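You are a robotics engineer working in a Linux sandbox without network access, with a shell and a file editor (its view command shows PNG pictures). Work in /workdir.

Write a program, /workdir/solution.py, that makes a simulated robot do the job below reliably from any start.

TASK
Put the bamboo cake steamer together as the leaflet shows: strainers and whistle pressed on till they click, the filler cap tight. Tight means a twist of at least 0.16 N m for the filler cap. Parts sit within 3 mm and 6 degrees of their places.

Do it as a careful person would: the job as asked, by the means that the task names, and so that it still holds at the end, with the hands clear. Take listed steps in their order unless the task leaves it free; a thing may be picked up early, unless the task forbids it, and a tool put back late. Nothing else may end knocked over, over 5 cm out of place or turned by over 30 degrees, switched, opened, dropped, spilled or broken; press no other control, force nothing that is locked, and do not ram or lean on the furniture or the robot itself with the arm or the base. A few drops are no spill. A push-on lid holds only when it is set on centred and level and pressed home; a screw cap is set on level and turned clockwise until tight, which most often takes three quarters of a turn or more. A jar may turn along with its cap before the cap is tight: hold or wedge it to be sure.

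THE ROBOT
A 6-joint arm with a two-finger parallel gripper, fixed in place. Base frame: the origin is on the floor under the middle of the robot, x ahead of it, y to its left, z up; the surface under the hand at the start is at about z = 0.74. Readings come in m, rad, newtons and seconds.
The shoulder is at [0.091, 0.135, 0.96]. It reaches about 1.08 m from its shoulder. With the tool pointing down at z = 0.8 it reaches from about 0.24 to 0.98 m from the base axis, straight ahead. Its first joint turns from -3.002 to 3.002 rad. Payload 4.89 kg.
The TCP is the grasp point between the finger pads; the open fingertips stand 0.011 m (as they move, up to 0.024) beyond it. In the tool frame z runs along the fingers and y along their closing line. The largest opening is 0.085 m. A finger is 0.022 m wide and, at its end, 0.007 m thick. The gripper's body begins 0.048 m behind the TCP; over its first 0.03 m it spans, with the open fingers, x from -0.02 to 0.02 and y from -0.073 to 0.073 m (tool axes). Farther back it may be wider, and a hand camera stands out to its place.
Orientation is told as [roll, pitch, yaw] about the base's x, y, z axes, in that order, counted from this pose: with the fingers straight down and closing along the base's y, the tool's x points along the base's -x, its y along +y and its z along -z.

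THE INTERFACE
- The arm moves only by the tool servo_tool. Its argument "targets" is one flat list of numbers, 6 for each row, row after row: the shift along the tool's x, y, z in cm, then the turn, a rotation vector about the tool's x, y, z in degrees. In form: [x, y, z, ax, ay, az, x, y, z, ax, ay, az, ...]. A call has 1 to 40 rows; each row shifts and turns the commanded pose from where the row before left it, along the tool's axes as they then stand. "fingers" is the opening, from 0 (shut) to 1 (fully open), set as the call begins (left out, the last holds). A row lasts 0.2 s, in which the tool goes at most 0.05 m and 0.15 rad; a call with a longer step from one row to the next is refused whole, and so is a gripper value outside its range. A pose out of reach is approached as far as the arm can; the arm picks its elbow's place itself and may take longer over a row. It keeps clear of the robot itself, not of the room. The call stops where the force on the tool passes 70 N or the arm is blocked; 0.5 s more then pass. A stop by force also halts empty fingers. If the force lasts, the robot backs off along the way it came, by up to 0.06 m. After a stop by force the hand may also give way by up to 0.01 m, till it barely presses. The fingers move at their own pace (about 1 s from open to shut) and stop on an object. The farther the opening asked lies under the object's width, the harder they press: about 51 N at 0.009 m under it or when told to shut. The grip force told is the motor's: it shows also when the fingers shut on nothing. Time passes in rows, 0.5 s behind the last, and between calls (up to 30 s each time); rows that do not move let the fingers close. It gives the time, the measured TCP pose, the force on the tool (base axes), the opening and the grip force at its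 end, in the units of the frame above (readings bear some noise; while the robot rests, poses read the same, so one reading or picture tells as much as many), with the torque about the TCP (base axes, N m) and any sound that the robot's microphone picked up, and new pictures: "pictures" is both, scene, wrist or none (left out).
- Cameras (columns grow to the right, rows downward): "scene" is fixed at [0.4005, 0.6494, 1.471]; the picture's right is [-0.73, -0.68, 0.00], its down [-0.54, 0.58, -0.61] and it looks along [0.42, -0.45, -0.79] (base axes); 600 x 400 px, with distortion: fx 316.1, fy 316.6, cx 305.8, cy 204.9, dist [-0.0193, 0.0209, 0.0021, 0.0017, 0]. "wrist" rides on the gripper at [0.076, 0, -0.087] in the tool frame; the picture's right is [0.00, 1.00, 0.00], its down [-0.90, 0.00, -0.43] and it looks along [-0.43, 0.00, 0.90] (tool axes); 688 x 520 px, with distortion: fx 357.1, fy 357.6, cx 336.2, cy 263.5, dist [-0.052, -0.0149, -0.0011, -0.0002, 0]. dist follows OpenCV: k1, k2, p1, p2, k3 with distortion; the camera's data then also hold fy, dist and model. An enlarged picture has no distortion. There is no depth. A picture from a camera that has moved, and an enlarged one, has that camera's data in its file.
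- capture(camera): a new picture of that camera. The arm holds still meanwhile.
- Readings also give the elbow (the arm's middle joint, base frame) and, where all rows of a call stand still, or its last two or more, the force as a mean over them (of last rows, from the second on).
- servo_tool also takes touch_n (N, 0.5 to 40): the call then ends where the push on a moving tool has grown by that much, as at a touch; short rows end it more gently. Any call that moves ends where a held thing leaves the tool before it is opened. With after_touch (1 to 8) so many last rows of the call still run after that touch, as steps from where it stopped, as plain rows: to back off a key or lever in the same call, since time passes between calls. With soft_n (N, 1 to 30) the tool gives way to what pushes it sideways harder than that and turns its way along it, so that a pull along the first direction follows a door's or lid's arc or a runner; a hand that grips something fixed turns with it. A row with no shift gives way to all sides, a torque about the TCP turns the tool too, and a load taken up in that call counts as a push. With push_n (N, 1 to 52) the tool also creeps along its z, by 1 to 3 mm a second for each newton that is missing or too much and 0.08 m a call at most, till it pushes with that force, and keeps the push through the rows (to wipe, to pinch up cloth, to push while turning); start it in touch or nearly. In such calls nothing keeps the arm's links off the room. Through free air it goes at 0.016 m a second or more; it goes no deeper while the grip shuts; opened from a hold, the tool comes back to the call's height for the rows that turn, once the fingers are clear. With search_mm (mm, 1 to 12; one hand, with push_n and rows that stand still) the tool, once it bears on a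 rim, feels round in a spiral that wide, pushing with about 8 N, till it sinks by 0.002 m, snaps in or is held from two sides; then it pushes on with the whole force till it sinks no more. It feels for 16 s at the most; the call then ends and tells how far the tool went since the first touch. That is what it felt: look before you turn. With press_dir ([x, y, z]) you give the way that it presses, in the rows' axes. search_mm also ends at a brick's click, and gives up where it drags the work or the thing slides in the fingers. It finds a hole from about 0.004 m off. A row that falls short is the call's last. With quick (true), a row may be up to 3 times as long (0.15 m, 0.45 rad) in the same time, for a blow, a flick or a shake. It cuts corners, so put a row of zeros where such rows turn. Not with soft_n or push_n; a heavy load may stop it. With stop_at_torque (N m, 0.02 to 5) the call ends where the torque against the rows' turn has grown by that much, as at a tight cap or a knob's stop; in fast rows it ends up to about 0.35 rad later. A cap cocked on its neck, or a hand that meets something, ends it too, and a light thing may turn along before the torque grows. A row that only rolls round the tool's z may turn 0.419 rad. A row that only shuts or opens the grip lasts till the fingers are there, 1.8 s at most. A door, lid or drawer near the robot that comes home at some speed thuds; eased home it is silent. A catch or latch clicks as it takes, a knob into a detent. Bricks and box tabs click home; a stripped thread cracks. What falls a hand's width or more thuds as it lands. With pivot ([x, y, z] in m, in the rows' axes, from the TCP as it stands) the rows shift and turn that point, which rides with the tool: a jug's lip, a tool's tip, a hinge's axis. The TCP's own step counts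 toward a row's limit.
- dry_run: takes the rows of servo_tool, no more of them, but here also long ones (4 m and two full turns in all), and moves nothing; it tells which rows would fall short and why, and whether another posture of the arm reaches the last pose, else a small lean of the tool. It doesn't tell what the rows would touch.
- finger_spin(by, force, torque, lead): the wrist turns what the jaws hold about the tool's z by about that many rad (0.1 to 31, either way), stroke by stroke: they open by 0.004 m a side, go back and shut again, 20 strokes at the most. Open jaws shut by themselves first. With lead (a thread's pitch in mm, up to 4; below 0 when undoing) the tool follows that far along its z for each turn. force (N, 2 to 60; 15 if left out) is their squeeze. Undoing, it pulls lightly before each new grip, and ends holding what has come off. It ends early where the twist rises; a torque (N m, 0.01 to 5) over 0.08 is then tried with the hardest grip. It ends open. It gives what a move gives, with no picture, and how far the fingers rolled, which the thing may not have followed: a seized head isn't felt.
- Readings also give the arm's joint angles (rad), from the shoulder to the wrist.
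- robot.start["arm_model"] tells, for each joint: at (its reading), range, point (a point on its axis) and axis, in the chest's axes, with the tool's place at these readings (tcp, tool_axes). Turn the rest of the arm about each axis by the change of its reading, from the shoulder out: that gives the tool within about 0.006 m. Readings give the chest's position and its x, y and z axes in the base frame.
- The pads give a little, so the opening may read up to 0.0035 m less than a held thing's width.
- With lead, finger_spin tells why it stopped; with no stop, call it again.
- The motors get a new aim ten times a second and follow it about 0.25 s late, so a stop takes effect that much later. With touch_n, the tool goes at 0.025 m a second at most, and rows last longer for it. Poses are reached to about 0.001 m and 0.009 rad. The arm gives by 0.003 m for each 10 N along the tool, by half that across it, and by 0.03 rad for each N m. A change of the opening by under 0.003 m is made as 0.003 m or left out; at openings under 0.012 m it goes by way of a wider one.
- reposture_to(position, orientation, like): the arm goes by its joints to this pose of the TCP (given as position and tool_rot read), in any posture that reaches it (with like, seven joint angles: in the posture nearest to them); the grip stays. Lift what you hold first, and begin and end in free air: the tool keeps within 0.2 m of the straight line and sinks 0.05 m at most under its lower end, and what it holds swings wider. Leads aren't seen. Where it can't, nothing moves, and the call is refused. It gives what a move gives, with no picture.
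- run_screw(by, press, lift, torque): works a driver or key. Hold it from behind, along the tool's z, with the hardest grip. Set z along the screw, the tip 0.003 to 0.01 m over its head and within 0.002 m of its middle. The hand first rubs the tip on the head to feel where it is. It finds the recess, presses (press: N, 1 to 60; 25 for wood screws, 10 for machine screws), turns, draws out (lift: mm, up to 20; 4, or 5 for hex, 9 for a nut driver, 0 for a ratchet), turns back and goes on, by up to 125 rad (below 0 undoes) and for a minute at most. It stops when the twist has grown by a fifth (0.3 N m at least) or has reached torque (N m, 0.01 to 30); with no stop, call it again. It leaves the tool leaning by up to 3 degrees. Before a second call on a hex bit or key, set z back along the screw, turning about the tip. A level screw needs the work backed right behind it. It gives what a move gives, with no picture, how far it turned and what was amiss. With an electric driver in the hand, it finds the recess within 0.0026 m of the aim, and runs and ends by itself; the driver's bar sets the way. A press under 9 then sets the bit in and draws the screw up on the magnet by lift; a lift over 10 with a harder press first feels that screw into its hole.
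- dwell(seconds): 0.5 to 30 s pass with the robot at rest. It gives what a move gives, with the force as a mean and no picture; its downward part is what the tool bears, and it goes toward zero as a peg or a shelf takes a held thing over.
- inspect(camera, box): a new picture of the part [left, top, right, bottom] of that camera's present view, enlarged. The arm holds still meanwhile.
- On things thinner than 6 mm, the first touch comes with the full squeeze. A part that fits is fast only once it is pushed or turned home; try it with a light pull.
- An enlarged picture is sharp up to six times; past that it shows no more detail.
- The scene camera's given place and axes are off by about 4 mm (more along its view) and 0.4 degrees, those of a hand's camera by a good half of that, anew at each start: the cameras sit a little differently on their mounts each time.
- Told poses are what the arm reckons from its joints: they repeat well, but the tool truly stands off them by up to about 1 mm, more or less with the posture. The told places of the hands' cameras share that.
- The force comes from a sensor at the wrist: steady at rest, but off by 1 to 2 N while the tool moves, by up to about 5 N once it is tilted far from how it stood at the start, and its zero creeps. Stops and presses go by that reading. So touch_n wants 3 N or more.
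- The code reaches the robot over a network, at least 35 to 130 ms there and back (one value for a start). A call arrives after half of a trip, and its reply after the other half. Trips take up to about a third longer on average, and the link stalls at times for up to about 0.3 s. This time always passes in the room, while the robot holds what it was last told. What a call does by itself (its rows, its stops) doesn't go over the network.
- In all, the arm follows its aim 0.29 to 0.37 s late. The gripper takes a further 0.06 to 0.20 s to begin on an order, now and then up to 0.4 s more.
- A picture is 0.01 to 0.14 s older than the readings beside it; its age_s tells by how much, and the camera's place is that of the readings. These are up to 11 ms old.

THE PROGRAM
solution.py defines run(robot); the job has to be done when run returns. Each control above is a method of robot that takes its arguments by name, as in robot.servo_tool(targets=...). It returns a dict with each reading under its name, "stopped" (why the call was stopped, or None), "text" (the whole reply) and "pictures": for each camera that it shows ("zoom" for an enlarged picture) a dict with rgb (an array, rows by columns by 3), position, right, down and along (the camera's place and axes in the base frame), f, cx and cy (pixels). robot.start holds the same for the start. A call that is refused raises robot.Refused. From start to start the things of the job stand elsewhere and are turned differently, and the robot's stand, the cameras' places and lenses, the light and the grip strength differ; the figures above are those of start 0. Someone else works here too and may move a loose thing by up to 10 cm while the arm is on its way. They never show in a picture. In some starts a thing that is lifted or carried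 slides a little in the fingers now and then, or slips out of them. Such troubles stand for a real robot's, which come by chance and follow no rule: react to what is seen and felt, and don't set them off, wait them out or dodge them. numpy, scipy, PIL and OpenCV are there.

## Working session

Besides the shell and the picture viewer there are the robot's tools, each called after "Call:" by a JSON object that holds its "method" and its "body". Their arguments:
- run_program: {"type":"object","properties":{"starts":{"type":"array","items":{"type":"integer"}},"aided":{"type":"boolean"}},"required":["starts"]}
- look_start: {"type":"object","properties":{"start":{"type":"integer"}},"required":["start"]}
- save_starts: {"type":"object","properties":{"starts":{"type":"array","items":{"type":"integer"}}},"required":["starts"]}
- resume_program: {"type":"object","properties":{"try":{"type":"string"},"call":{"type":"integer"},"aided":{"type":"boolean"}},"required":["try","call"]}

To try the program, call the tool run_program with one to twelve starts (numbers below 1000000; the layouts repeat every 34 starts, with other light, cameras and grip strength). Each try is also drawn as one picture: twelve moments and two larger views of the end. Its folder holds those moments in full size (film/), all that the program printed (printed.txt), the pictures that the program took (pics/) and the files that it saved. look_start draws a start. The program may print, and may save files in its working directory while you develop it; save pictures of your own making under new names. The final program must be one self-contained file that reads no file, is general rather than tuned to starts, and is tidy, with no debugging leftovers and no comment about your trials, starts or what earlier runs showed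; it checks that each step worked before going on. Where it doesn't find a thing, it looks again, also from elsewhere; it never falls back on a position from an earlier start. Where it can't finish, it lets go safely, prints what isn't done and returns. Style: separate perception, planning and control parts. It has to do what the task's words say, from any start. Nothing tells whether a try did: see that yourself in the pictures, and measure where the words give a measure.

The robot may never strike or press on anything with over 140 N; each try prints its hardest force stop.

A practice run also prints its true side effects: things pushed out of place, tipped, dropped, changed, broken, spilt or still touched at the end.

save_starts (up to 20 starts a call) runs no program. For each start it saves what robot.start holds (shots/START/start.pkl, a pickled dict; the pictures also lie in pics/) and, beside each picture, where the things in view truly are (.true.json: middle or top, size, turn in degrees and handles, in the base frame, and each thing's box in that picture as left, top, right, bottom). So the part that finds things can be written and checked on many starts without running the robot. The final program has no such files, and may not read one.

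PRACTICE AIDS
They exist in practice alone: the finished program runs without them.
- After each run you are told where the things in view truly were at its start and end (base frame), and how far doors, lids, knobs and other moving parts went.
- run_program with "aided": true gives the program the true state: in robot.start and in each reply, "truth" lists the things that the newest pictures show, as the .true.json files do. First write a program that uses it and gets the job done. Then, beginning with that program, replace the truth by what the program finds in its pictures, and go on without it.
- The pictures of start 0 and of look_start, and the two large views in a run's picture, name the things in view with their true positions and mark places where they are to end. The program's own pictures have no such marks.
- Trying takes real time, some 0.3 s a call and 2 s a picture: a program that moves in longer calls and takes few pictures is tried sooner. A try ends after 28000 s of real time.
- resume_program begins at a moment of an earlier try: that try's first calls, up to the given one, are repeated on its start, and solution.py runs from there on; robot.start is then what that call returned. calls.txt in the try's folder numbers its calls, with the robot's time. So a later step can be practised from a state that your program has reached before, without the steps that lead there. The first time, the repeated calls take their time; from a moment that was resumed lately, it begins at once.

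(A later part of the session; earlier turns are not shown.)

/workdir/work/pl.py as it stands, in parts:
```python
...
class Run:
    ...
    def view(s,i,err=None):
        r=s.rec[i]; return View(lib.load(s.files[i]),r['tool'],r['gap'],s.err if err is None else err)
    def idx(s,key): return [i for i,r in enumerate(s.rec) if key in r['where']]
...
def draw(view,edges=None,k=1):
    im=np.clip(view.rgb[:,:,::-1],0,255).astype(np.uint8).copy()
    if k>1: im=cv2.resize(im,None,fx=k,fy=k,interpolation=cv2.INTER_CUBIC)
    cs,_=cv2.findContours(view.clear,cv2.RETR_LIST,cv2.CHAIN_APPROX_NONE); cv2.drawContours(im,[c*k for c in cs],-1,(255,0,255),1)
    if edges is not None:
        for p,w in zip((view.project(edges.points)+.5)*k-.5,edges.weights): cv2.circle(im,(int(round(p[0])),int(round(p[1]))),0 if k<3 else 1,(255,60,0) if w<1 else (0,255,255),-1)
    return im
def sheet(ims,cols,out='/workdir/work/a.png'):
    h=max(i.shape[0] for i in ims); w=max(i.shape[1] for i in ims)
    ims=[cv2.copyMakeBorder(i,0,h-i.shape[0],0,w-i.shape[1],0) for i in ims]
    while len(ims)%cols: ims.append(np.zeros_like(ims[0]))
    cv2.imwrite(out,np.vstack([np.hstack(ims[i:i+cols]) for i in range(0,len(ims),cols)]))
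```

```bash
cd /workdir && cat src/c_planning.py
```

```text
# ======================================================================================
# Planning
# ======================================================================================

SPINS = turn("z", np.arange(0, 360, 7.5) * DEG)
HEIGHT_WEIGHT = 2.5      # heights are known better than places, so a gap below counts for more
TRAVEL_FLOOR = TABLE_Z + TALL_TUBE.height + 15 * MM
FURNITURE_TOP = TABLE_Z + 0.32
SURVEY_HEIGHT = TABLE_Z + 0.42


class Kinematics:
    """The arm in closed form, in the coordinates (swing, radius, height, pitch, side, roll).

    Swing and roll are its first and last joint, radius is how far out the forearm ends,
    height is the TCP's, pitch and side are how the tool leans outwards and sideways.
    """

    def __init__(self, start):
        model = start["arm_model"]
        points, axes = np.array(model["point"]), np.array(model["axis"])
        self.base = points[0] + start["chest position"]
        self.offset = dot(points[5] - points[0], axes[1])
        self.upper = np.linalg.norm(np.cross(points[3] - points[1], axes[1]))
        self.fore = np.linalg.norm(np.cross(points[4] - points[3], axes[1]))
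        self.link = abs(dot(points[6] - points[5], axes[5]))
        self.tool = dot(model["tcp"] - points[5], axes[6])
        self.reach = self.upper + self.fore - 5 * MM
        self.roll_limit = model["range"][6][1] - 4 * DEG

    @staticmethod
    def _directions(swing, pitch):
        zero = np.zeros_like(swing)
        out = np.stack([np.cos(swing), np.sin(swing), zero], axis=-1)
        across = np.stack([-np.sin(swing), np.cos(swing), zero], axis=-1)
        back = -np.cos(pitch)[..., None] * out - np.sin(pitch)[..., None] * UP
        return out, across, back

    def coordinates(self, poses):
        x_tool, z_tool = poses[..., :3, 0], poses[..., :3, 2]
        wrist = poses[..., :3, 3] - self.tool * z_tool - self.base
        span = np.maximum(np.hypot(wrist[..., 0], wrist[..., 1]), self.offset)
        swing = np.arctan2(wrist[..., 1], wrist[..., 0]) - np.arcsin(self.offset / span)
        pitch = np.arctan2(z_tool[..., 0] * np.cos(swing) + z_tool[..., 1] * np.sin(swing), -z_tool[..., 2])
        out, across, back = self._directions(swing, pitch)
        side = np.arcsin(np.clip(dot(z_tool, across), -1, 1))
        roll = np.arctan2(dot(x_tool, np.cross(z_tool, back)), dot(x_tool, back))
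        return np.stack([swing, dot(wrist + self.link * back, out), poses[..., 2, 3], pitch, side, roll], axis=-1)

    def poses(self, coordinates):
        swing, radius, height, pitch, side, roll = np.moveaxis(np.asarray(coordinates, float), -1, 0)
        out, across, back = self._directions(swing, pitch)
        z_tool = np.cos(side)[..., None] * np.cross(back, across) + np.sin(side)[..., None] * across
        x_tool = np.cos(roll)[..., None] * back + np.sin(roll)[..., None] * np.cross(z_tool, back)
        tcp = self.base + radius[..., None] * out + self.offset * across - self.link * back + self.tool * z_tool
        tcp[..., 2] = height
        poses = np.tile(np.eye(4), np.shape(swing) + (1, 1))
        poses[..., :3, :] = np.stack([x_tool, np.cross(z_tool, x_tool), z_tool, tcp], axis=-1)
        return poses

    def _rise(self, coordinates):
        """Height of the forearm's end over the shoulder."""
        height, pitch, side = (coordinates[..., i] for i in (2, 3, 4))
        return height + self.tool * np.cos(side) * np.cos(pitch) - self.link * np.sin(pitch) - self.base[2]

    def slack(self, coordinates):
        """How much farther the arm could stretch."""
        return self.reach - np.hypot(coordinates[..., 1], self._rise(coordinates))

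    def reachable(self, coordinates):
        _, radius, _, pitch, side, roll = np.moveaxis(coordinates, -1, 0)
        return ((self.slack(coordinates) >= 0) & (radius > 0.17) & (abs(roll) < self.roll_limit)
                & (pitch > -58 * DEG) & (pitch < 66 * DEG) & (abs(side) < 58 * DEG))

    def within_reach(self, coordinates):
        """The same coordinates, with the arm drawn in as far as it has to be."""
        coordinates = np.array(coordinates)
        widest = np.sqrt(np.maximum(self.reach ** 2 - self._rise(coordinates) ** 2, 0))
        coordinates[..., 1] = np.minimum(coordinates[..., 1], widest)
        return coordinates

    def arm_balls(self, coordinates):
        """Middles of balls, 5 cm in radius, that cover the wrist and the forearm."""
        radius, rise = coordinates[..., 1], self._rise(coordinates)
        out, across, back = self._directions(coordinates[..., 0], coordinates[..., 3])
        span = np.hypot(radius, rise)
        bend = np.arccos(np.clip((span ** 2 + self.upper ** 2 - self.fore ** 2) / (2 * span * self.upper), -1, 1))
        slope = (np.arctan2(rise, radius) + bend)[..., None]
        elbow = self.base + self.upper * (np.cos(slope) * out + np.sin(slope) * UP)
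        end = self.base + radius[..., None] * out + rise[..., None] * UP
        balls = [end + share * (elbow - end) for share in (0.15, 0.3, 0.45, 0.6)]
        balls += [end + share * self.offset * across for share in (-0.1, 0.25, 0.6, 1.0)]
        balls += [end + self.offset * across - share * self.link * back for share in (0.5, 1.0)]
        return np.stack(balls, axis=-2)


class Obstacles:
    """The scene as upright prisms, so that the way straight up from a free pose is free."""

    def __init__(self, scene, without=None):
        self.scene = scene
        parts = [part for part in scene.loose if part is not without]
        if scene.boiler is not None:
            parts += scene.fixtures()
        self.posts = [post for part in parts for post in self._posts(part)]

    @staticmethod
    def _posts(part):
        shape = part.shape
        if tilt_of(part.pose) < 20 * DEG:
            tops = {radius: shape.heights[shape.radii >= radius].max() for radius in (shape.radius, 5 * MM)}
            narrow = shape.radii[shape.heights > tops[shape.radius] + 4.4 * MM]
            corners = [(shape.radius, tops[shape.radius] + 4 * MM), (narrow.max(), shape.height)] \
                if len(narrow) else [(shape.radius, shape.height)]
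            return [(*part.pose[:2, 3], radius, part.pose[2, 3] + top) for radius, top in corners]
        along = transform(part.pose, np.outer(np.linspace(0.15, 0.85, 3) * shape.height, UP))
        top = transform(part.pose, shape.rings(8).reshape(-1, 3))[:, 2].max()
        return [(x, y, shape.radius + 3 * MM, top) for x, y, _ in along]

    def gaps(self, middles, radii):
        """The least gap between the balls and each obstacle; the furniture comes first."""
        def prism(aside, top):
            aside, above = aside - radii, HEIGHT_WEIGHT * (middles[..., 2] - radii - top)
            return np.maximum(aside, above).min(axis=-1)

        plan, boiler = self.scene.floor_plan, self.scene.boiler
        gaps = [prism(plan.to_furniture(middles) if plan else np.inf, FURNITURE_TOP)]
        if boiler is not None:
            beyond = abs((middles[..., :2] - boiler[:2, 3]) @ boiler[:2, :2]) - DECK_HALF
            gaps.append(prism(beyond.max(axis=-1), DECK_Z))
        for x, y, radius, top in self.posts:
            gaps.append(prism(np.hypot(middles[..., 0] - x, middles[..., 1] - y) - radius, top))
        return np.stack(gaps, axis=-1)


@dataclass
class Grip:
    """The tool's pose in the frame of a part, and the part's width between the pads."""
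    pose: np.ndarray
    width: float
    cost: float = 0.0


@dataclass
class Transfer:
    """A way to move a part in one grip, with the tool's poses at the start and at the goal."""
    grip: Grip
    pick: np.ndarray
    place: np.ndarray
    opening: float
    cost: float


@lru_cache(maxsize=None)
def side_grip(shape, hold, lean, tilts):
    """A grip across the axis, leaning from it about the closing line, or None.

    The pads get as long a hold as they can while they stay off the support with the part
    resting at each of the tilts.
    """
    attitude, width = turn("y", lean) @ FINGERS_DOWN, shape.width(hold)
    tip = fingertip(width)
    x, z = np.meshgrid(np.arange(-35, 35.1, 0.5) * MM, np.arange(hold[0] - 0.03, hold[1] + 0.03, 0.5 * MM))
    tcps = np.stack([x.ravel(), np.zeros(x.size), z.ravel()], axis=-1)
    pad = np.array([(side * PAD_HALF_WIDTH, 0, along) for side in (-1, 1) for along in (tip, tip - PAD_LENGTH)])
    corners = transform(attitude, pad)
    allowed = np.full(len(tcps), True)
    if min(tilts) < 60 * DEG or hold[2] > 5 * MM:
        allowed &= tcps[:, 2] + corners[:, 2].min() >= hold[2]
    for tilt in tilts:
        up = np.array([np.copysign(np.sin(tilt), lean), 0, np.cos(tilt)])
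        allowed &= tcps @ up + (corners @ up).min() + shape.foot_height(tilt) >= 2.5 * MM
    tcps = tcps[allowed]
    if not len(tcps):
        return None
    on_pad = (np.outer(np.linspace(hold[0], hold[1], 20), UP) - tcps[:, None]) @ attitude[:3, :3]
    inside = np.minimum.reduce([PAD_HALF_WIDTH - abs(on_pad[..., 0]), tip - on_pad[..., 2],
                                on_pad[..., 2] - tip + PAD_LENGTH])
    lengths = np.clip(inside / (3 * MM), 0, 1).mean(axis=1) * (hold[1] - hold[0])
    best = np.argmax(lengths + 0.05 * np.maximum(inside, 0).mean(axis=1))
    if lengths[best] < 6 * MM:
        return None
    cost = 2 * abs(abs(lean) - tilts[-1]) + 3 * np.exp(-lengths[best] / (8 * MM))
    return Grip(shift(*tcps[best]) @ attitude, width, cost)


def end_grip(shape):
    """A grip on both ends of a lying part."""
    pose = shift(fingertip(shape.height) - 3 * MM, 0, shape.height / 2) @ turn("y", np.pi / 2)
    return Grip(pose @ turn("z", np.pi / 2) @ FINGERS_DOWN, shape.height, 3.0)


def grips(shape, tilts):
    """The grips in which a part may go from the first tilt to the second, the best first."""
    leans = [lean * DEG for lean in range(-180, 180, 5)
             if all(abs(abs(lean * DEG) - tilt) < 61 * DEG for tilt in tilts)]
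    found = [side_grip(shape, hold, lean, tilts) for hold in shape.holds for lean in leans]
    if all(abs(np.cos(tilt)) < 0.2 for tilt in tilts) and shape.height < MAX_GAP - 25 * MM:
        found.append(end_grip(shape))
    return sorted(filter(None, found), key=lambda grip: grip.cost)


def eased(start, end, steps):
    """Points from start to end that begin and end slowly, no farther apart than 1 / steps."""
    ramp = np.array([0.25, 0.6])
    speeds = np.concatenate([ramp, np.ones(max(int(np.ceil(steps - 2 * ramp.sum())), 0)), ramp[::-1]])
    return start + np.outer(np.cumsum(speeds) / speeds.sum(), end - start)


class Planner:
    def __init__(self, kinematics, scene):
        self.kinematics = kinematics
        self.scene = scene

    def _balls(self, poses, coordinates, gap, load=None):
        hand = hand_balls(gap)
        if load is not None:
            rings = transform(load.pose, load.shape.rings(8).reshape(-1, 3))
            hand = np.vstack([hand, np.column_stack([rings, np.zeros(len(rings))])])
        arm = self.kinematics.arm_balls(coordinates)
        middles = np.concatenate([transform(poses, hand[:, :3]), arm], axis=-2)
        return middles, np.concatenate([hand[:, 3], np.full(arm.shape[-2], 0.05)])

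    def costs(self, poses, gap, obstacles, headroom=0.0, load=None, floor=TABLE_Z + 1.5 * MM):
        """How awkward each pose is; infinite where it is out of reach or too tight."""
        coordinates = self.kinematics.coordinates(poses)
        raised = coordinates + [0, 0, headroom, 0, 0, 0]
        usable = self.kinematics.reachable(coordinates) & self.kinematics.reachable(raised)
        costs = np.full(len(poses), np.inf)
        if usable.any():
            coordinates, raised = coordinates[usable], raised[usable]
            middles, radii = self._balls(poses[usable], coordinates, gap, load)
            gaps = obstacles.gaps(middles, radii)
            free = (gaps.min(axis=-1) > 3 * MM) & ((middles[..., 2] - radii).min(axis=-1) > floor)
            slack = np.minimum(self.kinematics.slack(coordinates), self.kinematics.slack(raised))
            cost = (4 * np.exp(-np.maximum(gaps, 0) / (8 * MM)).sum(axis=-1) + np.exp(-slack / (8 * MM))
                    + 0.05 * abs(coordinates[:, 5]))
            costs[usable] = np.where(free, cost, np.inf)
        return costs

    def best_pose(self, part_pose, grip, gap, obstacles, headroom):
        """The parts are round, so the hand may stand at any spin about their axis."""
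        poses = part_pose @ SPINS @ grip
        costs = self.costs(poses, gap, obstacles, headroom)
        camera_low = np.maximum(-poses[:, 2, 0], 0)
        costs += 0.5 * camera_low + 8 * abs(poses[:, 2, 1])
        best = np.argmin(costs)
        return poses[best], costs[best]

    def transfer(self, part, goal):
        """The best way to take the part to the goal pose in one grip, or None."""
        obstacles, best = Obstacles(self.scene, without=part), None
        for grip in grips(part.shape, tuple(round(tilt_of(pose), 2) for pose in (part.pose, goal))):
            if best is not None and grip.cost > best.cost:
                break
            place, place_cost = self.best_pose(goal, grip.pose, grip.width + 12 * MM, obstacles, 35 * MM)
            for play, play_cost in ((20 * MM, 0.0), (11 * MM, 1.0)) if np.isfinite(place_cost) else ():
                opening = grip.width + play
                pick, pick_cost = self.best_pose(part.pose, grip.pose, opening, obstacles, TRAVEL_FLOOR - TABLE_Z)
                cost = grip.cost + place_cost + pick_cost + play_cost
                if np.isfinite(cost) and (best is None or cost < best.cost):
                    best = Transfer(grip, pick, place, opening, cost)
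        return best

    def adjusted(self, transfer, part, before):
        """The same transfer for a part that was found a little off; None if it is no longer free."""
        motion = shift(*(part.pose[:3, 3] - before[:3, 3]))
        if 20 * DEG < tilt_of(before) < 160 * DEG:
            motion = part.pose @ np.linalg.inv(before)
        pick = motion @ transfer.pick
        if np.isfinite(self.costs(pick[None], transfer.opening, Obstacles(self.scene, without=part))[0]):
            return Transfer(transfer.grip, pick, transfer.place, transfer.opening, transfer.cost)
        return None

    def placing(self, goal, load, width, like):
        """The tool's pose that brings the held part to the goal, as much as may be like the one given."""
        poses = goal @ SPINS @ np.linalg.inv(load.pose)
        costs = self.costs(poses, width + 12 * MM, Obstacles(self.scene), 35 * MM)
        costs += np.linalg.norm(poses[:, :3, :3] - like[:3, :3], axis=(1, 2))
        if not np.isfinite(costs.min()):
            raise Setback(f"the {load.shape.name} cannot be set down as it is held")
        return poses[np.argmin(costs)]

    def pressing(self, top):
        """The most upright pose in which the shut fingertips bear on the middle of a part's top."""
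        for lean in np.array([0, 4, -4, 8, -8, 12, -12, 16, -16, 24, -24]) * DEG:
            grip = turn("y", lean) @ FINGERS_DOWN @ shift(np.sign(lean) * PAD_HALF_WIDTH, 0, -fingertip(0.0))
            pose, cost = self.best_pose(shift(z=5 * MM) @ top, grip, 0.0, Obstacles(self.scene), 0.02)
            if np.isfinite(cost):
                return shift(z=-5 * MM) @ pose
        raise Setback("there is no room to press")

    def free_spots(self, without=None, count=4):
        """Open places on the table within easy reach, the most open first."""
        cells = FloorPlan.cells(TABLE_Z)[::5, ::5].reshape(-1, 3)
        span = np.linalg.norm(cells[:, :2] - self.kinematics.base[:2], axis=1)
        cells = cells[(span > 0.4) & (span < 0.8) & (self.scene.floor_plan.to_edge(cells) > 0.07)]
        room = Obstacles(self.scene, without).gaps(cells[:, None], np.zeros(1)).min(axis=-1)
        room = np.minimum(room, self.scene.floor_plan.to_edge(cells))
        spots = []
        for cell in cells[np.argsort(-room)][:np.count_nonzero(room > 0.045)]:
            if len(spots) < count and all(np.linalg.norm(cell - spot) > 0.1 for spot in spots):
                spots.append(cell)
        return spots

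    def detour(self, part, goal):
        """A transfer to a free spot from where the part is easier to take to the goal.

        Returns the transfer, the pose that the part is left in and the cost of the whole way.
        """
        shape, best = part.shape, (None, None, np.inf)
        lying = [tilt for tilt in shape.rests if 0 < tilt < np.pi]
        attitudes = [(0.0, 0.0)] + [(tilt, yaw * DEG) for tilt in lying for yaw in range(0, 360, 45)]
        others = Scene(self.scene.boiler, self.scene.floor_plan,
                       [other for other in self.scene.loose if other is not part], self.scene.mounted)
        for spot in self.free_spots(part):
            for tilt, yaw in attitudes:
                rest = shape.resting(*spot, tilt, yaw)
                first = self.transfer(part, rest) if tilt <= tilt_of(part.pose) + 10 * DEG else None
                if first is None or first.cost >= best[2]:
                    continue
                second = Planner(self.kinematics, others).transfer(Part(shape, rest), goal)
                if second is not None and first.cost + second.cost < best[2]:
                    best = first, rest, first.cost + second.cost
        return best

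    def survey_arcs(self, stagger):
        """Poses on an inner and an outer arc from which the camera looks straight down."""
        arcs = []
        for radius, pitch, roll, spacing in ((0.52, -10, 0, 36), (0.63, 17, 168, 26)):
            swings = (np.arange(-5, 5) + (0.5 if stagger else 0.0)) * spacing * DEG
            arc = [[swing, radius, SURVEY_HEIGHT, pitch * DEG, 0.0, roll * DEG] for swing in swings if abs(swing) < 2.4]
            arcs.append(list(self.kinematics.poses(arc)))
        return arcs

    def viewpoint(self, target, ranges, like, gap, load=None):
        """A pose from which the hand's camera looks steeply down on the target.

        Of those that are free, it is the one that differs least from the pose `like`.
        """
        ray = np.array([-0.1, 0.0, 1.0]) / np.hypot(0.1, 1.0)
        leans = turn("y", np.array([0, 15, 30, 45]) * DEG) @ FINGERS_DOWN
        attitudes = np.concatenate([like[None], (SPINS[::2, None] @ leans).reshape(-1, 4, 4)])
        wanted, obstacles = self.kinematics.coordinates(like), Obstacles(self.scene)
        for reach in ranges:
            poses = attitudes.copy()
            poses[:, :3, 3] = target - poses[:, :3, :3] @ (CAMERA_PLACE + reach * ray)
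            steepness = -(poses[:, :3, :3] @ ray)[:, 2]
            costs = self.costs(poses, gap, obstacles, load=load, floor=TRAVEL_FLOOR) + 6 * (1 - steepness)
            costs += abs(self.kinematics.coordinates(poses) - wanted)[:, 3:].sum(axis=-1)
            if np.isfinite(costs.min()):
                return poses[np.argmin(costs)]
        return None

    def stroke(self, part_pose, shape):
        """Tool poses along the longest clockwise turn that the hand can give an upright part."""
        angles = np.arange(0, -720, -6) * DEG
        for lean in np.array([0, 10, -10, 20, -20, 30, -30]) * DEG:
            grip = side_grip(shape, shape.holds[0], lean, (0.0,))
            poses = part_pose @ turn("z", angles) @ grip.pose
            usable = np.isfinite(self.costs(poses, grip.width + 16 * MM, Obstacles(self.scene), 30 * MM))
            runs = np.split(np.arange(len(poses)), np.flatnonzero(np.diff(usable)) + 1)
            run = max((run for run in runs if usable[run[0]]), key=len, default=[])
            if len(run) > 16:
                return poses[run[1:-1]]
        return None

    def leg(self, start, end):
        """Coordinates along a straight leg, one for each servo row."""
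        fine = self.kinematics.poses(np.linspace(start, end, 21))
        length = np.linalg.norm(np.diff(fine[:, :3, 3], axis=0), axis=-1).max() * 20
        angle = Rotation.from_matrix(np.swapaxes(fine[:-1, :3, :3], 1, 2) @ fine[1:, :3, :3]).magnitude().max() * 20
        if length < 0.1 * MM and angle < 0.1 * DEG:
            return np.zeros((0, 6))
        return self.kinematics.within_reach(eased(start, end, max(length / 0.04, angle / 0.13)))

    def route(self, start, goal, gap, load=None):
        """Tool poses that go up, across at the lowest safe height, and down to the goal."""
        a, b = self.kinematics.coordinates(np.stack([start, goal]))
        obstacles = Obstacles(self.scene)
        for lift in np.arange(0, 0.45, 0.015):
            over_a, over_b = a.copy(), b.copy()
            over_a[2], over_b[2] = np.maximum([a[2], b[2]], min(a[2], b[2]) + lift)
            over_a, over_b = self.kinematics.within_reach([over_a, over_b])
            for tuck in (0.0, 0.08, 0.2):
                middle = (over_a + over_b) / 2 - [0, tuck, 0, 0, 0, 0]
                corners = [over_a, middle, over_b] if tuck else [over_a, over_b]
                across = np.vstack([np.linspace(p, q, 24) for p, q in zip(corners, corners[1:])])
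                across = self.kinematics.within_reach(across)
                middles, radii = self._balls(self.kinematics.poses(across), across, gap, load)
                gaps = obstacles.gaps(middles, radii)
                margins = np.full(gaps.shape[-1], 0.03)
                margins[0] = min(0.03, gaps[0, 0] - 3 * MM, gaps[-1, 0] - 3 * MM)
                if (middles[..., 2] - radii).min() < TRAVEL_FLOOR - MM or (gaps[:, 1:] < margins[1:]).any():
                    break
                if (gaps >= margins).all() and middle[1] > 0.15:
                    corners = [a] + corners + [b]
                    return self.kinematics.poses(np.vstack([self.leg(p, q) for p, q in zip(corners, corners[1:])]))
        raise Setback("there is no free way for the arm")
```

```bash
cd /workdir && cat src/d_control.py src/e_job.py
```

```text
# ======================================================================================
# Control
# ======================================================================================

MAX_ROWS = 40


class Arm:
    """Turns poses into servo rows and keeps track of where the arm aims and what it feels."""

    def __init__(self, robot):
        self.robot = robot
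        self._note(robot.start)
        self.aim = self.pose
        self.tare()

    def _note(self, reply):
        self.reply = reply
        self.pose = shift(*reply["position"])
        self.pose[:3, :3] = Rotation.from_euler("xyz", reply["tool_rot"]).as_matrix() @ FINGERS_DOWN[:3, :3]
        self.gap = reply["finger_gap"]

    def tare(self):
        """Takes the present force and torque, with the hand free and at rest, for zero."""
        self._force_zero = np.array(self.reply["contact_force"])
        self._torque_zero = np.array(self.reply["moment"])

    @property
    def force(self):
        return self.reply["contact_force"] - self._force_zero

    def twist_about(self, point):
        """The clockwise twist that the hand gives about an upright axis through the point."""
        return (self.reply["moment"] - self._torque_zero + np.cross(self.pose[:3, 3] - point, self.force))[2]

    @property
    def clicked(self):
        return any(sound in str(self.reply.get("heard", "")) for sound in ("snap", "click"))

    def follow(self, poses, opening=None, rest=0, **options):
        """Goes through the poses, one a row, then rests. Returns why it stopped short, if it did."""
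        poses = list(poses)
        poses += [poses[-1] if poses else self.aim] * rest
        if opening is not None:
            options["fingers"] = float(np.clip(opening / MAX_GAP, 0, 1))
        for first in range(0, len(poses), MAX_ROWS):
            chain = np.array([self.aim] + poses[first:first + MAX_ROWS])
            steps = np.linalg.inv(chain[:-1]) @ chain[1:]
            rows = np.hstack([steps[:, :3, 3] * 100, Rotation.from_matrix(steps[:, :3, :3]).as_rotvec() / DEG])
            self._note(self.robot.servo_tool(targets=rows.round(5).ravel().tolist(), **options))
            stopped = self.reply["stopped"]
            astray = distance(self.pose, chain[-1]) > 1.3 * MM and np.linalg.norm(self.force) < 5
            self.aim = self.pose if stopped or astray or "push_n" in options else chain[-1]
            if stopped:
                return stopped
        return None

    def slide(self, goal, step=0.02, **options):
        """Goes straight to the goal, by at most `step` a row."""
        start = self.aim
        swing = Rotation.from_matrix(start[:3, :3].T @ goal[:3, :3]).as_rotvec()
        count = max(int(np.ceil(max(distance(start, goal) / step, np.linalg.norm(swing) / 0.12))), 1)
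        shares = np.arange(1, count + 1)[:, None] / count
        poses = np.tile(np.eye(4), (count, 1, 1))
        poses[:, :3, :3] = start[:3, :3] @ Rotation.from_rotvec(shares * swing).as_matrix()
        poses[:, :3, 3] = start[:3, 3] + shares * (goal[:3, 3] - start[:3, 3])
        return self.follow(poses, **options)

    def rise(self, height, **options):
        return self.slide(shift(z=height) @ self.aim, **options)

    def set_fingers(self, opening):
        self.follow([], opening, rest=1)

    def bear_down(self, newtons, poses=(), rest=3, **options):
        """Pushes straight down with this force, however the tool leans."""
        down = (-UP @ self.aim[:3, :3]).round(4).tolist()
        return self.follow(poses, rest=rest, push_n=newtons, press_dir=down, **options)

    def ease_off(self):
        """Takes the load off whatever the hand bears on."""
        if self.force[2] > 3:
            self.rise(self.force[2] * 0.3 * MM)

    def picture(self):
        return self.robot.capture(camera="wrist")["pictures"]["wrist"]

    def close_up(self, box):
        return self.robot.inspect(camera="wrist", box=box)["pictures"]["zoom"]


# ======================================================================================
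# The job
# ======================================================================================

TIGHT = 0.24             # N m; half as much again as the job asks for
TRIES = 6


class Job:
    def __init__(self, robot):
        self.arm = Arm(robot)
        self.eyes = Eyes(robot.start)
        self.scene = Scene()
        self.kinematics = Kinematics(robot.start)
        self.planner = Planner(self.kinematics, self.scene)
        self.load = None     # the part in the hand, with its pose in the tool frame
        self.grip = None
        self.sweeps = 0

    # ---- moving and looking -------------------------------------------------------------

    def travel(self, goal, opening=None):
        route = self.planner.route(self.arm.aim, goal, max(self.arm.gap, opening or 0), self.load)
        stopped = self.arm.follow(route, opening, rest=1)
        if stopped or distance(self.arm.pose, goal) > 5 * MM:
            raise Setback(f"the hand did not arrive: {stopped}")
        self.arm.tare()

    def look(self):
        return self.eyes.view(self.arm.picture(), self.arm.pose, self.arm.gap)

    def look_at(self, target, ranges, like=None, opening=None):
        like = self.arm.aim if like is None else like
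        pose = self.planner.viewpoint(target, ranges, like, opening or self.arm.gap, self.load)
        if pose is None:
            raise Setback("there is no place to look from")
        self.travel(pose, opening)
        return self.look()

    def sweep(self):
        """Pictures of the whole table, taken along two arcs as far as the table is seen to go."""
        here = self.kinematics.coordinates(self.arm.aim)
        here[2:5] = SURVEY_HEIGHT, 0.0, 0.0
        self.travel(self.kinematics.poses(self.kinematics.within_reach(here)), MAX_GAP)
        views = [self.look()]
        self.sweeps += 1
        for pending in self.planner.survey_arcs(stagger=self.sweeps % 2 == 0):
            while True:
                outline = self.eyes.table_outline(views)
                ahead = [i for i, pose in enumerate(pending)
                         if cv2.pointPolygonTest(outline, transform(pose, CAMERA_PLACE[None])[0, :2], True) > -0.1]
                if not ahead:
                    break
                self.travel(pending.pop(min(ahead, key=lambda i: distance(pending[i], self.arm.aim))))
                views.append(self.look())
        return views

    def survey(self):
        views = self.sweep()
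        self.eyes.read_scene(views, self.scene)
        return views

    def calibrate(self):
        """Looks at the boiler from all round, to find both it and the camera's true place."""
        views = []
        for roll, reach in ((160, 0.30), (80, 0.24), (0, 0.34), (0, 0.22), (-80, 0.24), (-160, 0.24)):
            like = self.kinematics.coordinates(self.scene.boiler @ FINGERS_DOWN)
            like[5] = roll * DEG
            views.append(self.look_at(self.scene.boiler[:3, 3], (reach, 0.4), self.kinematics.poses(like)))
        self.eyes.calibrate(views, self.scene)

    # ---- picking up and putting down ----------------------------------------------------

    def hover_over(self, pose, gap):
        """The pose straight above this one at which the hand is clear of all loose parts."""
        balls = hand_balls(gap)
        lowest = (transform(pose, balls[:, :3])[:, 2] - balls[:, 3]).min()
        return shift(z=max(TRAVEL_FLOOR - lowest, 0.0)) @ pose

    def pick_up(self, part, goal, transfer):
        for _ in range(4):
            self.travel(self.hover_over(transfer.pick, transfer.opening), transfer.opening)
            before = part.pose
            self.eyes.update_around(self.look(), part, self.scene)
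            if distance(part.pose, before) < 6 * MM and dot(part.pose[:3, 2], before[:3, 2]) > np.cos(10 * DEG):
                transfer = self.planner.adjusted(transfer, part, before)
                if transfer is not None:
                    break
            transfer = self.planner.transfer(part, goal)
            if transfer is None:
                raise Setback(f"the {part.shape.name} can no longer be gripped")
        else:
            raise Setback(f"the {part.shape.name} is never where it was")
        hover = self.hover_over(transfer.pick, transfer.opening)
        self.arm.slide(hover, rest=1)
        if self.arm.slide(transfer.pick, step=5 * MM, touch_n=5, rest=1):
            self.arm.slide(hover)
            raise Setback(f"the hand met something on its way down to the {part.shape.name}")
        self.arm.set_fingers(0.0)
        if abs(self.arm.gap - transfer.grip.width) > 3.5 * MM:
            self.arm.set_fingers(max(transfer.opening, self.arm.gap + 8 * MM))
            self.arm.slide(hover)
            raise Setback(f"the fingers did not close on the {part.shape.name}")
        self.scene.loose.remove(part)
        self.grip, self.load = transfer.grip, Part(part.shape, np.linalg.inv(transfer.grip.pose))
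        self.arm.slide(hover, step=0.015)
        self.check_hold()
        return transfer

    def check_hold(self):
        if abs(self.arm.gap - self.grip.width) > 3.5 * MM:
            raise Setback(f"the {self.load.shape.name} has slipped out of the fingers")

    def let_go(self, clear_of):
        """Opens the fingers a little and lifts the hand until it is over the height `clear_of`."""
        self.arm.ease_off()
        self.arm.set_fingers(self.grip.width + 12 * MM)
        self.load = None
        self.withdraw(clear_of)

    def withdraw(self, clear_of):
        balls = hand_balls(self.arm.gap)
        lowest = (transform(self.arm.aim, balls[:, :3])[:, 2] - balls[:, 3]).min()
        start = self.kinematics.coordinates(self.arm.aim)
        end = start + [0, 0, max(clear_of + 8 * MM - lowest, 0.0), 0, 0, 0]
        self.arm.follow(self.kinematics.poses(self.kinematics.within_reach(
            eased(start, end, (end[2] - start[2]) / 0.012))))

    def put_down(self, rest, place):
        shape = self.load.shape
        self.travel(shift(z=TRAVEL_FLOOR - TABLE_Z) @ place)
        self.check_hold()
        self.arm.slide(shift(z=0.012) @ place)
        self.arm.slide(shift(z=-4 * MM) @ place, step=1.2 * MM, touch_n=3)
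        self.let_go(TRAVEL_FLOOR)
        self.scene.loose.append(Part(shape, rest))

    def fetch(self, step):
        """Takes the handiest part for this step, by way of a free spot if it lies awkwardly."""
        for _ in range(4):
            goal = self.scene.place(step.spot, step.home)
            parts = [part for part in self.scene.loose if part.shape is step.shape]
            if not parts:
                raise Setback(f"no {step.shape.name} is in sight")
            direct = [(self.planner.transfer(part, goal), part) for part in parts]
            transfer, part = min(direct, key=lambda option: option[0].cost if option[0] else np.inf)
            if transfer is None or transfer.cost > 5.5:
                first, rest, cost = self.planner.detour(part, goal)
                if first is not None and (transfer is None or cost < transfer.cost):
                    self.put_down(rest, self.pick_up(part, rest, first).place)
                    continue
            if transfer is None:
                raise Setback(f"there is no way to grip the {step.shape.name}")
            return self.pick_up(part, goal, transfer)
        raise Setback(f"the {step.shape.name} could not be brought into a handy place")

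    # ---- fitting ------------------------------------------------------------------------

    def foot_height(self):
        """How high the foot of the held part is over the deck."""
        return (self.arm.pose @ self.load.pose)[2, 3] - DECK_Z

    def slide_on(self, step, place):
        """Sets the held part on its host and lets it down as far as it goes by a light push."""
        target = self.scene.place(step.spot, step.host.height)
        view = self.look_at(target[:3, 3], (0.18, 0.21, 0.25, 0.3), like=place)
        self.check_hold()
        self.eyes.update_boiler(view, self.scene, step)
        self.load = self.eyes.held_part(view, self.load)
        place = self.planner.placing(self.scene.place(step.spot, step.home), self.load, self.grip.width, place)
        over_rim = shift(z=step.host.height - step.home + 7 * MM) @ place
        self.travel(over_rim)
        self.check_hold()
        self.arm.slide(shift(z=step.entered - step.home - 3 * MM) @ place, step=1.2 * MM, touch_n=4)
        if step.entered + 2.5 * MM < self.foot_height() < step.host.height - 2.5 * MM:
            self.arm.bear_down(10, rest=8)
        if self.foot_height() > step.entered + 2.5 * MM:
            self.arm.bear_down(9, search_mm=5)
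        if self.foot_height() > step.entered + 2.5 * MM:
            self.arm.slide(over_rim)
            raise Setback(f"the {step} did not slide on")

    def press_home(self, step):
        """Presses on the part's top with the shut fingertips, harder and harder, until it clicks."""
        top = self.scene.place(step.spot, step.home + step.shape.height)
        press = self.planner.pressing(top)
        self.travel(shift(z=7 * MM) @ press, 0.0)
        self.arm.slide(shift(z=-3 * MM) @ press, step=1.0 * MM, touch_n=4)
        clicked = False
        for newtons in (12,) if step.shape is LID else (14, 27, 40, 52):
            self.arm.bear_down(newtons)
            clicked = self.arm.clicked
            if clicked:
                break
        self.withdraw(top[2, 3] + 0.01)
        return clicked

    def screw_tight(self, step):
        axis = self.scene.place(step.spot)
        stroke = self.planner.stroke(axis, CAP)
        opening = self.grip.width + 16 * MM
        self.arm.bear_down(6)
        self.let_go(DECK_Z + step.entered + CAP.height)
        self.scene.mounted.append(step)
        height = step.entered
        self.travel(shift(z=0.035) @ stroke[0], opening)
        for _ in range(16):
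            poses = shift(z=max(height, 1.5 * MM)) @ stroke
            self.arm.slide(poses[0], step=5 * MM, touch_n=6, rest=1)
            self.arm.tare()
            self.arm.set_fingers(0.0)
            began = self.arm.pose[2, 3]
            stopped = self.arm.bear_down(5, poses[1:], rest=0, stop_at_torque=0.12)
            height -= began - self.arm.pose[2, 3]
            for _ in range(12 if stopped else 0):
                if self.arm.twist_about(axis[:3, 3]) >= TIGHT:
                    self.let_go(DECK_Z + CAP.height + 0.01)
                    return
                self.arm.follow([axis @ turn("z", -1.5 * DEG) @ np.linalg.inv(axis) @ self.arm.aim], rest=1)
            self.arm.ease_off()
            self.arm.set_fingers(opening)
            now = np.argmin(np.linalg.norm(stroke[:, :3, :3] - self.arm.aim[:3, :3], axis=(1, 2)))
            upright = stroke[0, 2, 2] < -0.999
            self.arm.follow((shift(z=max(height, 1.5 * MM) + 2 * MM) @ stroke)[:now + 1:3 if upright else 1][::-1])
        raise Setback("the filler cap does not get tight")

    def mount(self, step):
        transfer = self.fetch(step)
        self.slide_on(step, transfer.place)
        if step.shape is CAP:
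            self.screw_tight(step)
        else:
            self.let_go(DECK_Z + step.entered + step.shape.height)
            self.scene.mounted.append(step)
            if step.host is not STRAINER:
                self.press_home(step)
        self.look_at(self.scene.place(step.spot, step.home + step.shape.height)[:3, 3], (0.2, 0.25, 0.3), opening=0.05)

    def recover(self):
        if self.load is not None and abs(self.arm.gap - self.grip.width) < 3.5 * MM:
            spot = self.planner.free_spots()[0]
            rest = self.load.shape.resting(*spot)
            place, _ = self.planner.best_pose(rest, np.linalg.inv(self.load.pose), self.grip.width + 12 * MM,
                                              Obstacles(self.scene), 0.1)
            self.put_down(rest, place)
        self.load = None
        self.survey()

    def run(self):
        self.survey()
        self.calibrate()
        for step in STEPS:
            for _ in range(2):
                try:
                    self.mount(step)
                    break
                except Setback as setback:
                    print(f"{step}: {setback}")
                    self.recover()


def run(robot):
    Job(robot).run()
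```

```bash
cd /workdir && cat src/z_dev.py; cat work/pl.py; cat work/tc.py
```

```text
# ---------------------------------------------------------------- development only
import pickle, time, traceback, sys
np.set_printoptions(precision=4, suppress=True, linewidth=200)
NAMES = {s.name: s for s in KIT}
LOG = open('log.txt', 'w')
def say(*a):
    print(*a, file=LOG, flush=True)
def true_pose(t):
    s = NAMES[t['name']]
    return shift(*t['centre']) @ turn('z', t['yaw'] * DEG) @ turn('y', t['tilt'] * DEG) @ shift(z=-s.height / 2)

class Spy:
    def __init__(s, robot):
        s.robot = robot; s.start = robot.start; s.Refused = robot.Refused; s.n = 0; s.rec = []; s.truth = robot.start.get('truth'); s.job = None; s.known = {}
    def __getattr__(s, name):
        def call(**k):
            r = getattr(s.robot, name)(**k); s.n += 1
            f = sys._getframe(1); stack = []
            while f and f.f_code.co_name != 'run':
                stack.append(f.f_code.co_name); f = f.f_back
            where = '<'.join(x for x in stack if x not in ('follow', 'picture', 'look', 'wrapped', 'mount'))
            if name == 'servo_tool':
                opts = {a: (round(b, 3) if isinstance(b, float) else b) for a, b in k.items() if a not in ('targets', 'press_dir')}
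                say(s.n, 't%.0f' % r['t'], where, len(k['targets']) // 6, opts or '', 'p', np.array(r['position']), 'F', np.round(r['contact_force'], 1), 'M', np.round(r['moment'], 2), 'gap', r['finger_gap'],
                    ('STOP ' + r['stopped'][:70]) if r['stopped'] else '', ('HEARD %s' % r['heard']) if 'heard' in r else '', 'OUT OF REACH' if 'out of reach' in r['text'] else '')
            if r.get('pictures'):
                if r.get('truth') is not None: s.truth = r['truth']
                j = s.job
                s.rec.append(dict(n=s.n, where=where, truth=r.get('truth'), tool=j.arm.pose, gap=j.arm.gap, cams=list(r['pictures']), boiler=j.scene.boiler, mounted=[STEPS.index(m) for m in j.scene.mounted],
                                  load=None if j.load is None else (j.load.shape.name, j.load.pose), loose=[(p.shape.name, p.pose) for p in j.scene.loose], err=j.eyes.mount_error))
                say(s.n, 'PIC', where)
            return r
        return call

def stub(spy):
    def things(): return [t for t in spy.truth if t['name'] in NAMES]
    seen = []
    look0 = Job.look
    def look(job):
        v = look0(job); v.truth = spy.truth; return v
    Job.look = look
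    def boiler(view, scene):
        for t in view.truth:
            if t['name'] == 'putu boiler':
                b = shift(t['centre'][0], t['centre'][1], DECK_Z) @ turn('z', t['yaw'] * DEG)
                if scene.boiler is not None and distance(b, scene.boiler) > 0.0005: say('   BOILER MOVED', (b - scene.boiler)[:2, 3])
                scene.boiler = b
    def read_scene(eyes, views, scene):
        for v in views: boiler(v, scene)
        all_ = {(t['name'], tuple(t['centre'])): t for v in views for t in v.truth if t['name'] in NAMES}
        fixed = scene.fixtures()
        scene.loose[:] = []
        for t in all_.values():
            p = Part(NAMES[t['name']], true_pose(t))
            if any(f.shape is p.shape and distance(f.pose, p.pose) < 0.01 for f in fixed + scene.loose): continue
            scene.loose.append(p)
        table = eyes.table_seen(views).astype(np.uint8)
        cells = FloorPlan.cells(TABLE_Z)
        local = abs((cells[..., :2] - scene.boiler[:2, 3]) @ scene.boiler[:2, :2]) - DECK_HALF
        table[local.max(axis=-1) < 0.04] = 1
        for p in scene.loose: table[np.linalg.norm(cells[..., :2] - p.middle[:2], axis=-1) < 0.04] = 1
        cs, _ = cv2.findContours(table, cv2.RETR_EXTERNAL, cv2.CHAIN_APPROX_NONE)
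        hull = np.zeros_like(table); cv2.fillConvexPoly(hull, cv2.convexHull(np.vstack(cs)), 1)
        filled = np.zeros_like(table); cv2.drawContours(filled, cs, -1, 1, -1)
        span = np.hypot(cells[..., 0] - 0.06, cells[..., 1])
        fur = (filled == 0) & (span > 0.75)
        fur = cv2.morphologyEx(fur.astype(np.uint8), cv2.MORPH_OPEN, np.ones((7, 7))) > 0
        scene.floor_plan = FloorPlan(filled > 0, fur)
        cv2.imwrite('plan.png', np.dstack([filled * 120, table * 120, fur.astype(np.uint8) * 200]))
        say('   SCENE', len(views), 'views', [(p.shape.name, np.round(p.middle, 3).tolist(), round(tilt_of(p.pose) / DEG)) for p in scene.loose])
    def update_around(eyes, view, part, scene):
        c = [t for t in view.truth if t['name'] == part.shape.name and t['centre'][2] < 0.8]
        others = [p for p in scene.loose if p is not part]
        c = [t for t in c if not any(np.linalg.norm(p.middle - t['centre']) < 0.01 for p in others)]
        if not c: raise Setback('not seen')
        t = min(c, key=lambda t: np.linalg.norm(part.middle - t['centre']))
        if np.linalg.norm(part.middle - t['centre']) > 0.002: say('   PART MOVED', part.shape.name, part.middle, t['centre'], t['tilt'], t['yaw'])
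        tilt = min(part.shape.rests, key=lambda r: abs(r - t['tilt'] * DEG))
        part.pose = part.shape.resting(*t['centre'][:2], TABLE_Z, tilt, t['yaw'] * DEG)
    def held_part(eyes, view, load):
        w = view.tool @ load.pose; mid = Part(load.shape, w).middle
        c = [t for t in view.truth if t['name'] == load.shape.name]
        if c:
            t = min(c, key=lambda t: np.linalg.norm(mid - t['centre']))
            d = (t['centre'] - mid) @ view.tool[:3, :3]
            say('   IN HAND', load.shape.name, 'off mm', np.round(d * 1000, 1), 'tilt', t['tilt'], 'expected', round(tilt_of(w) / DEG, 1), 'SLID' if np.linalg.norm(d) > 0.002 else '')
            if 0.002 < np.linalg.norm(d) < 0.03: return Part(load.shape, shift(d[0], 0, d[2]) @ load.pose)
        return load
    Eyes.read_scene = read_scene; Eyes.update_around = update_around; Eyes.held_part = held_part
    Eyes.calibrate = lambda eyes, views, scene: None
    Eyes.update_boiler = lambda eyes, view, scene, step: boiler(view, scene)

def run(robot):
    spy = Spy(robot); t0 = time.time()
    if STUB: stub(spy)
    job = spy.job = Job(spy)
    mount0 = Job.mount
    def mount(job, step):
        say('=====', step); mount0(job, step)
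        if spy.truth:
            goal = Part(step.shape, job.scene.place(step.spot, step.home)).middle
            c = [t for t in spy.truth if t['name'] == step.shape.name]
            t = min(c, key=lambda t: np.linalg.norm(goal - t['centre']))
            say('   RESULT', step, np.round((t['centre'] - goal) * 1000, 1), 'tilt', t['tilt'], t['foot_top_z'])
    Job.mount = mount
    try:
        job.run()
    except Exception:
        print(traceback.format_exc()[-1200:])
    finally:
        pickle.dump(spy.rec, open('rec.pkl', 'wb'))
        print('calls', spy.n, 'pics', len(spy.rec), 'real %.0f' % (time.time() - t0), 'cpu %.0f' % time.process_time())
# offline access to recorded runs
import sys,time,glob,json,pickle,os
sys.path.insert(0,'/workdir/work')
import lib
exec(''.join(open('/workdir/src/%s.py'%n).read() for n in ('a_model','b_perception','c_planning')))
np.set_printoptions(precision=4,suppress=True,linewidth=170)
NAMES={s.name:s for s in KIT}
class Run:
    def __init__(s,d):
        s.d='/workdir/runs/'+d; s.rec=pickle.load(open(s.d+'/rec.pkl','rb'))
        s.files=sorted(f for f in glob.glob(s.d+'/pics/*.png') if not os.path.basename(f).startswith('000'))
        assert len(s.files)==len(s.rec),(len(s.files),len(s.rec))
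        s.err=np.eye(4)
        if os.path.exists(s.d+'/err.npy'): s.err=np.load(s.d+'/err.npy')
    def view(s,i,err=None):
        r=s.rec[i]; return View(lib.load(s.files[i]),r['tool'],r['gap'],s.err if err is None else err)
    def idx(s,key): return [i for i,r in enumerate(s.rec) if key in r['where']]
    def boiler(s,i):
        for j in list(range(i,-1,-1))+list(range(i,len(s.rec))):
            for t in s.rec[j]['truth'] or []:
                if t['name']=='putu boiler': return shift(t['centre'][0],t['centre'][1],DECK_Z)@turn('z',t['yaw']*DEG)
    def parts(s,i): return [Part(NAMES[t['name']],true_pose(t)) for t in s.rec[i]['truth'] if t['name'] in NAMES]
    def scene(s,i):
        r=s.rec[i]; return Scene(r['boiler'] if r['boiler'] is not None else s.boiler(i),None,[Part(NAMES[n],p) for n,p in r['loose']],[STEPS[k] for k in r['mounted']])
    def load(s,i):
        l=s.rec[i]['load']; return None if l is None else Part(NAMES[l[0]],l[1])
def true_pose(t):
    s=NAMES[t['name']]
    return shift(*t['centre'])@turn('z',t['yaw']*DEG)@turn('y',t['tilt']*DEG)@shift(z=-s.height/2)
def draw(view,edges=None,k=1):
    im=np.clip(view.rgb[:,:,::-1],0,255).astype(np.uint8).copy()
    if k>1: im=cv2.resize(im,None,fx=k,fy=k,interpolation=cv2.INTER_CUBIC)
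    cs,_=cv2.findContours(view.clear,cv2.RETR_LIST,cv2.CHAIN_APPROX_NONE); cv2.drawContours(im,[c*k for c in cs],-1,(255,0,255),1)
    if edges is not None:
        for p,w in zip((view.project(edges.points)+.5)*k-.5,edges.weights): cv2.circle(im,(int(round(p[0])),int(round(p[1]))),0 if k<3 else 1,(255,60,0) if w<1 else (0,255,255),-1)
    return im
def sheet(ims,cols,out='/workdir/work/a.png'):
    h=max(i.shape[0] for i in ims); w=max(i.shape[1] for i in ims)
    ims=[cv2.copyMakeBorder(i,0,h-i.shape[0],0,w-i.shape[1],0) for i in ims]
    while len(ims)%cols: ims.append(np.zeros_like(ims[0]))
    cv2.imwrite(out,np.vstack([np.hstack(ims[i:i+cols]) for i in range(0,len(ims),cols)]))
from pl import *
for d in sys.argv[1:]:
    R=Run(d); I=R.idx('calibrate'); t0=time.time()
    views=[R.view(i,np.eye(4)) for i in I]; sc=R.scene(I[0]); b0=sc.boiler
    err,b,fit=calibrate(views,sc)
    np.save(R.d+'/err.npy',err)
    print(d,'err mm',fit.x[:3]*1000,'deg',fit.x[3:6]/DEG,'boiler mm/deg',fit.x[6:8]*1000,round(fit.x[8]/DEG,2),'n',(len(fit.fun)-6)//2,'res px med %.2f max %.2f'%(np.median(abs(fit.fun[:-6])),abs(fit.fun[:-6]).max()),'%.1fs'%(time.time()-t0))
sc.boiler=b
sheet([draw(v,boiler_edges(v,sc,True)) for v in [R.view(i,err) for i in I[:3]]]+[draw(v,boiler_edges(v,R.scene(i),True,R.load(i))) for i in R.idx('slide_on')[0:14:5] for v in [R.view(i,err)]],3)
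```

```bash
cd /workdir/work && cat lib.py && cat > t1.py <<'E'
from pl import *
R=Run('010_start8'); I=R.idx('sweep'); print(I,len(R.rec))
print([ (i,r['where']) for i,r in enumerate(R.rec)][:30])
sheet([draw(R.view(i)) for i in I][:9],3)
E
python3 t1.py
```

```text
import json,cv2,numpy as np,pickle
np.set_printoptions(precision=4,suppress=True,linewidth=160)
def load(path):
    d=json.load(open(path[:-4]+'.json')); d={k:(np.array(v,float) if isinstance(v,list) else v) for k,v in d.items()}
    d['rgb']=cv2.imread(path)[:,:,::-1].copy(); return d
def Rc(p): return np.array([p['right'],p['down'],p['along']])
def ray(p,u,v):
    K=np.array([[p['f'],0,p['cx']],[0,p.get('fy',p['f']),p['cy']],[0,0,1]])
    x=cv2.undistortPoints(np.array([[[u,v]]],float),K,p.get('dist',np.zeros(5)))[0,0]
    return Rc(p).T@np.array([x[0],x[1],1])
def onz(p,u,v,z):
    r=ray(p,u,v); return p['position']+r*(z-p['position'][2])/r[2]
def proj(p,P):
    K=np.array([[p['f'],0,p['cx']],[0,p.get('fy',p['f']),p['cy']],[0,0,1]])
    X=(np.atleast_2d(P)-p['position'])@Rc(p).T
    return cv2.projectPoints(X.reshape(-1,1,3),np.zeros(3),np.zeros(3),K,p.get('dist',np.zeros(5)))[0].reshape(-1,2)
def truth(i):
    T={}
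    for c in ('scene','wrist'):
        for t in json.load(open(f'/workdir/shots/{i}/pics/000_{c}.true.json'))['things']:
            T[(t['name'],tuple(t['centre']))]=t
    return list(T.values())
def start(i): return pickle.load(open(f'/workdir/shots/{i}/start.pkl','rb'))
[0, 1, 2, 3, 4, 5, 6, 7, 20, 21, 22, 23, 24, 25, 26, 27, 28, 30, 31, 32, 33, 34, 35, 36, 37, 43, 44, 45, 46, 47, 48, 49, 50, 51, 53, 54, 55, 56, 57, 58, 59, 60] 91
[(0, 'sweep<survey'), (1, 'sweep<survey'), (2, 'sweep<survey'), (3, 'sweep<survey'), (4, 'sweep<survey'), (5, 'sweep<survey'), (6, 'sweep<survey'), (7, 'sweep<survey'), (8, 'look_at<calibrate'), (9, 'look_at<calibrate'), (10, 'look_at<calibrate'), (11, 'look_at<calibrate'), (12, 'look_at<calibrate'), (13, 'look_at<calibrate'), (14, 'pick_up<fetch'), (15, 'look_at<slide_on'), (16, 'look_at'), (17, 'pick_up<fetch'), (18, 'pick_up<fetch'), (19, 'pick_up<fetch'), (20, 'sweep<survey<recover'), (21, 'sweep<survey<recover'), (22, 'sweep<survey<recover'), (23, 'sweep<survey<recover'), (24, 'sweep<survey<recover'), (25, 'sweep<survey<recover'), (26, 'sweep<survey<recover'), (27, 'sweep<survey<recover'), (28, 'sweep<survey<recover'), (29, 'pick_up<fetch')]
```

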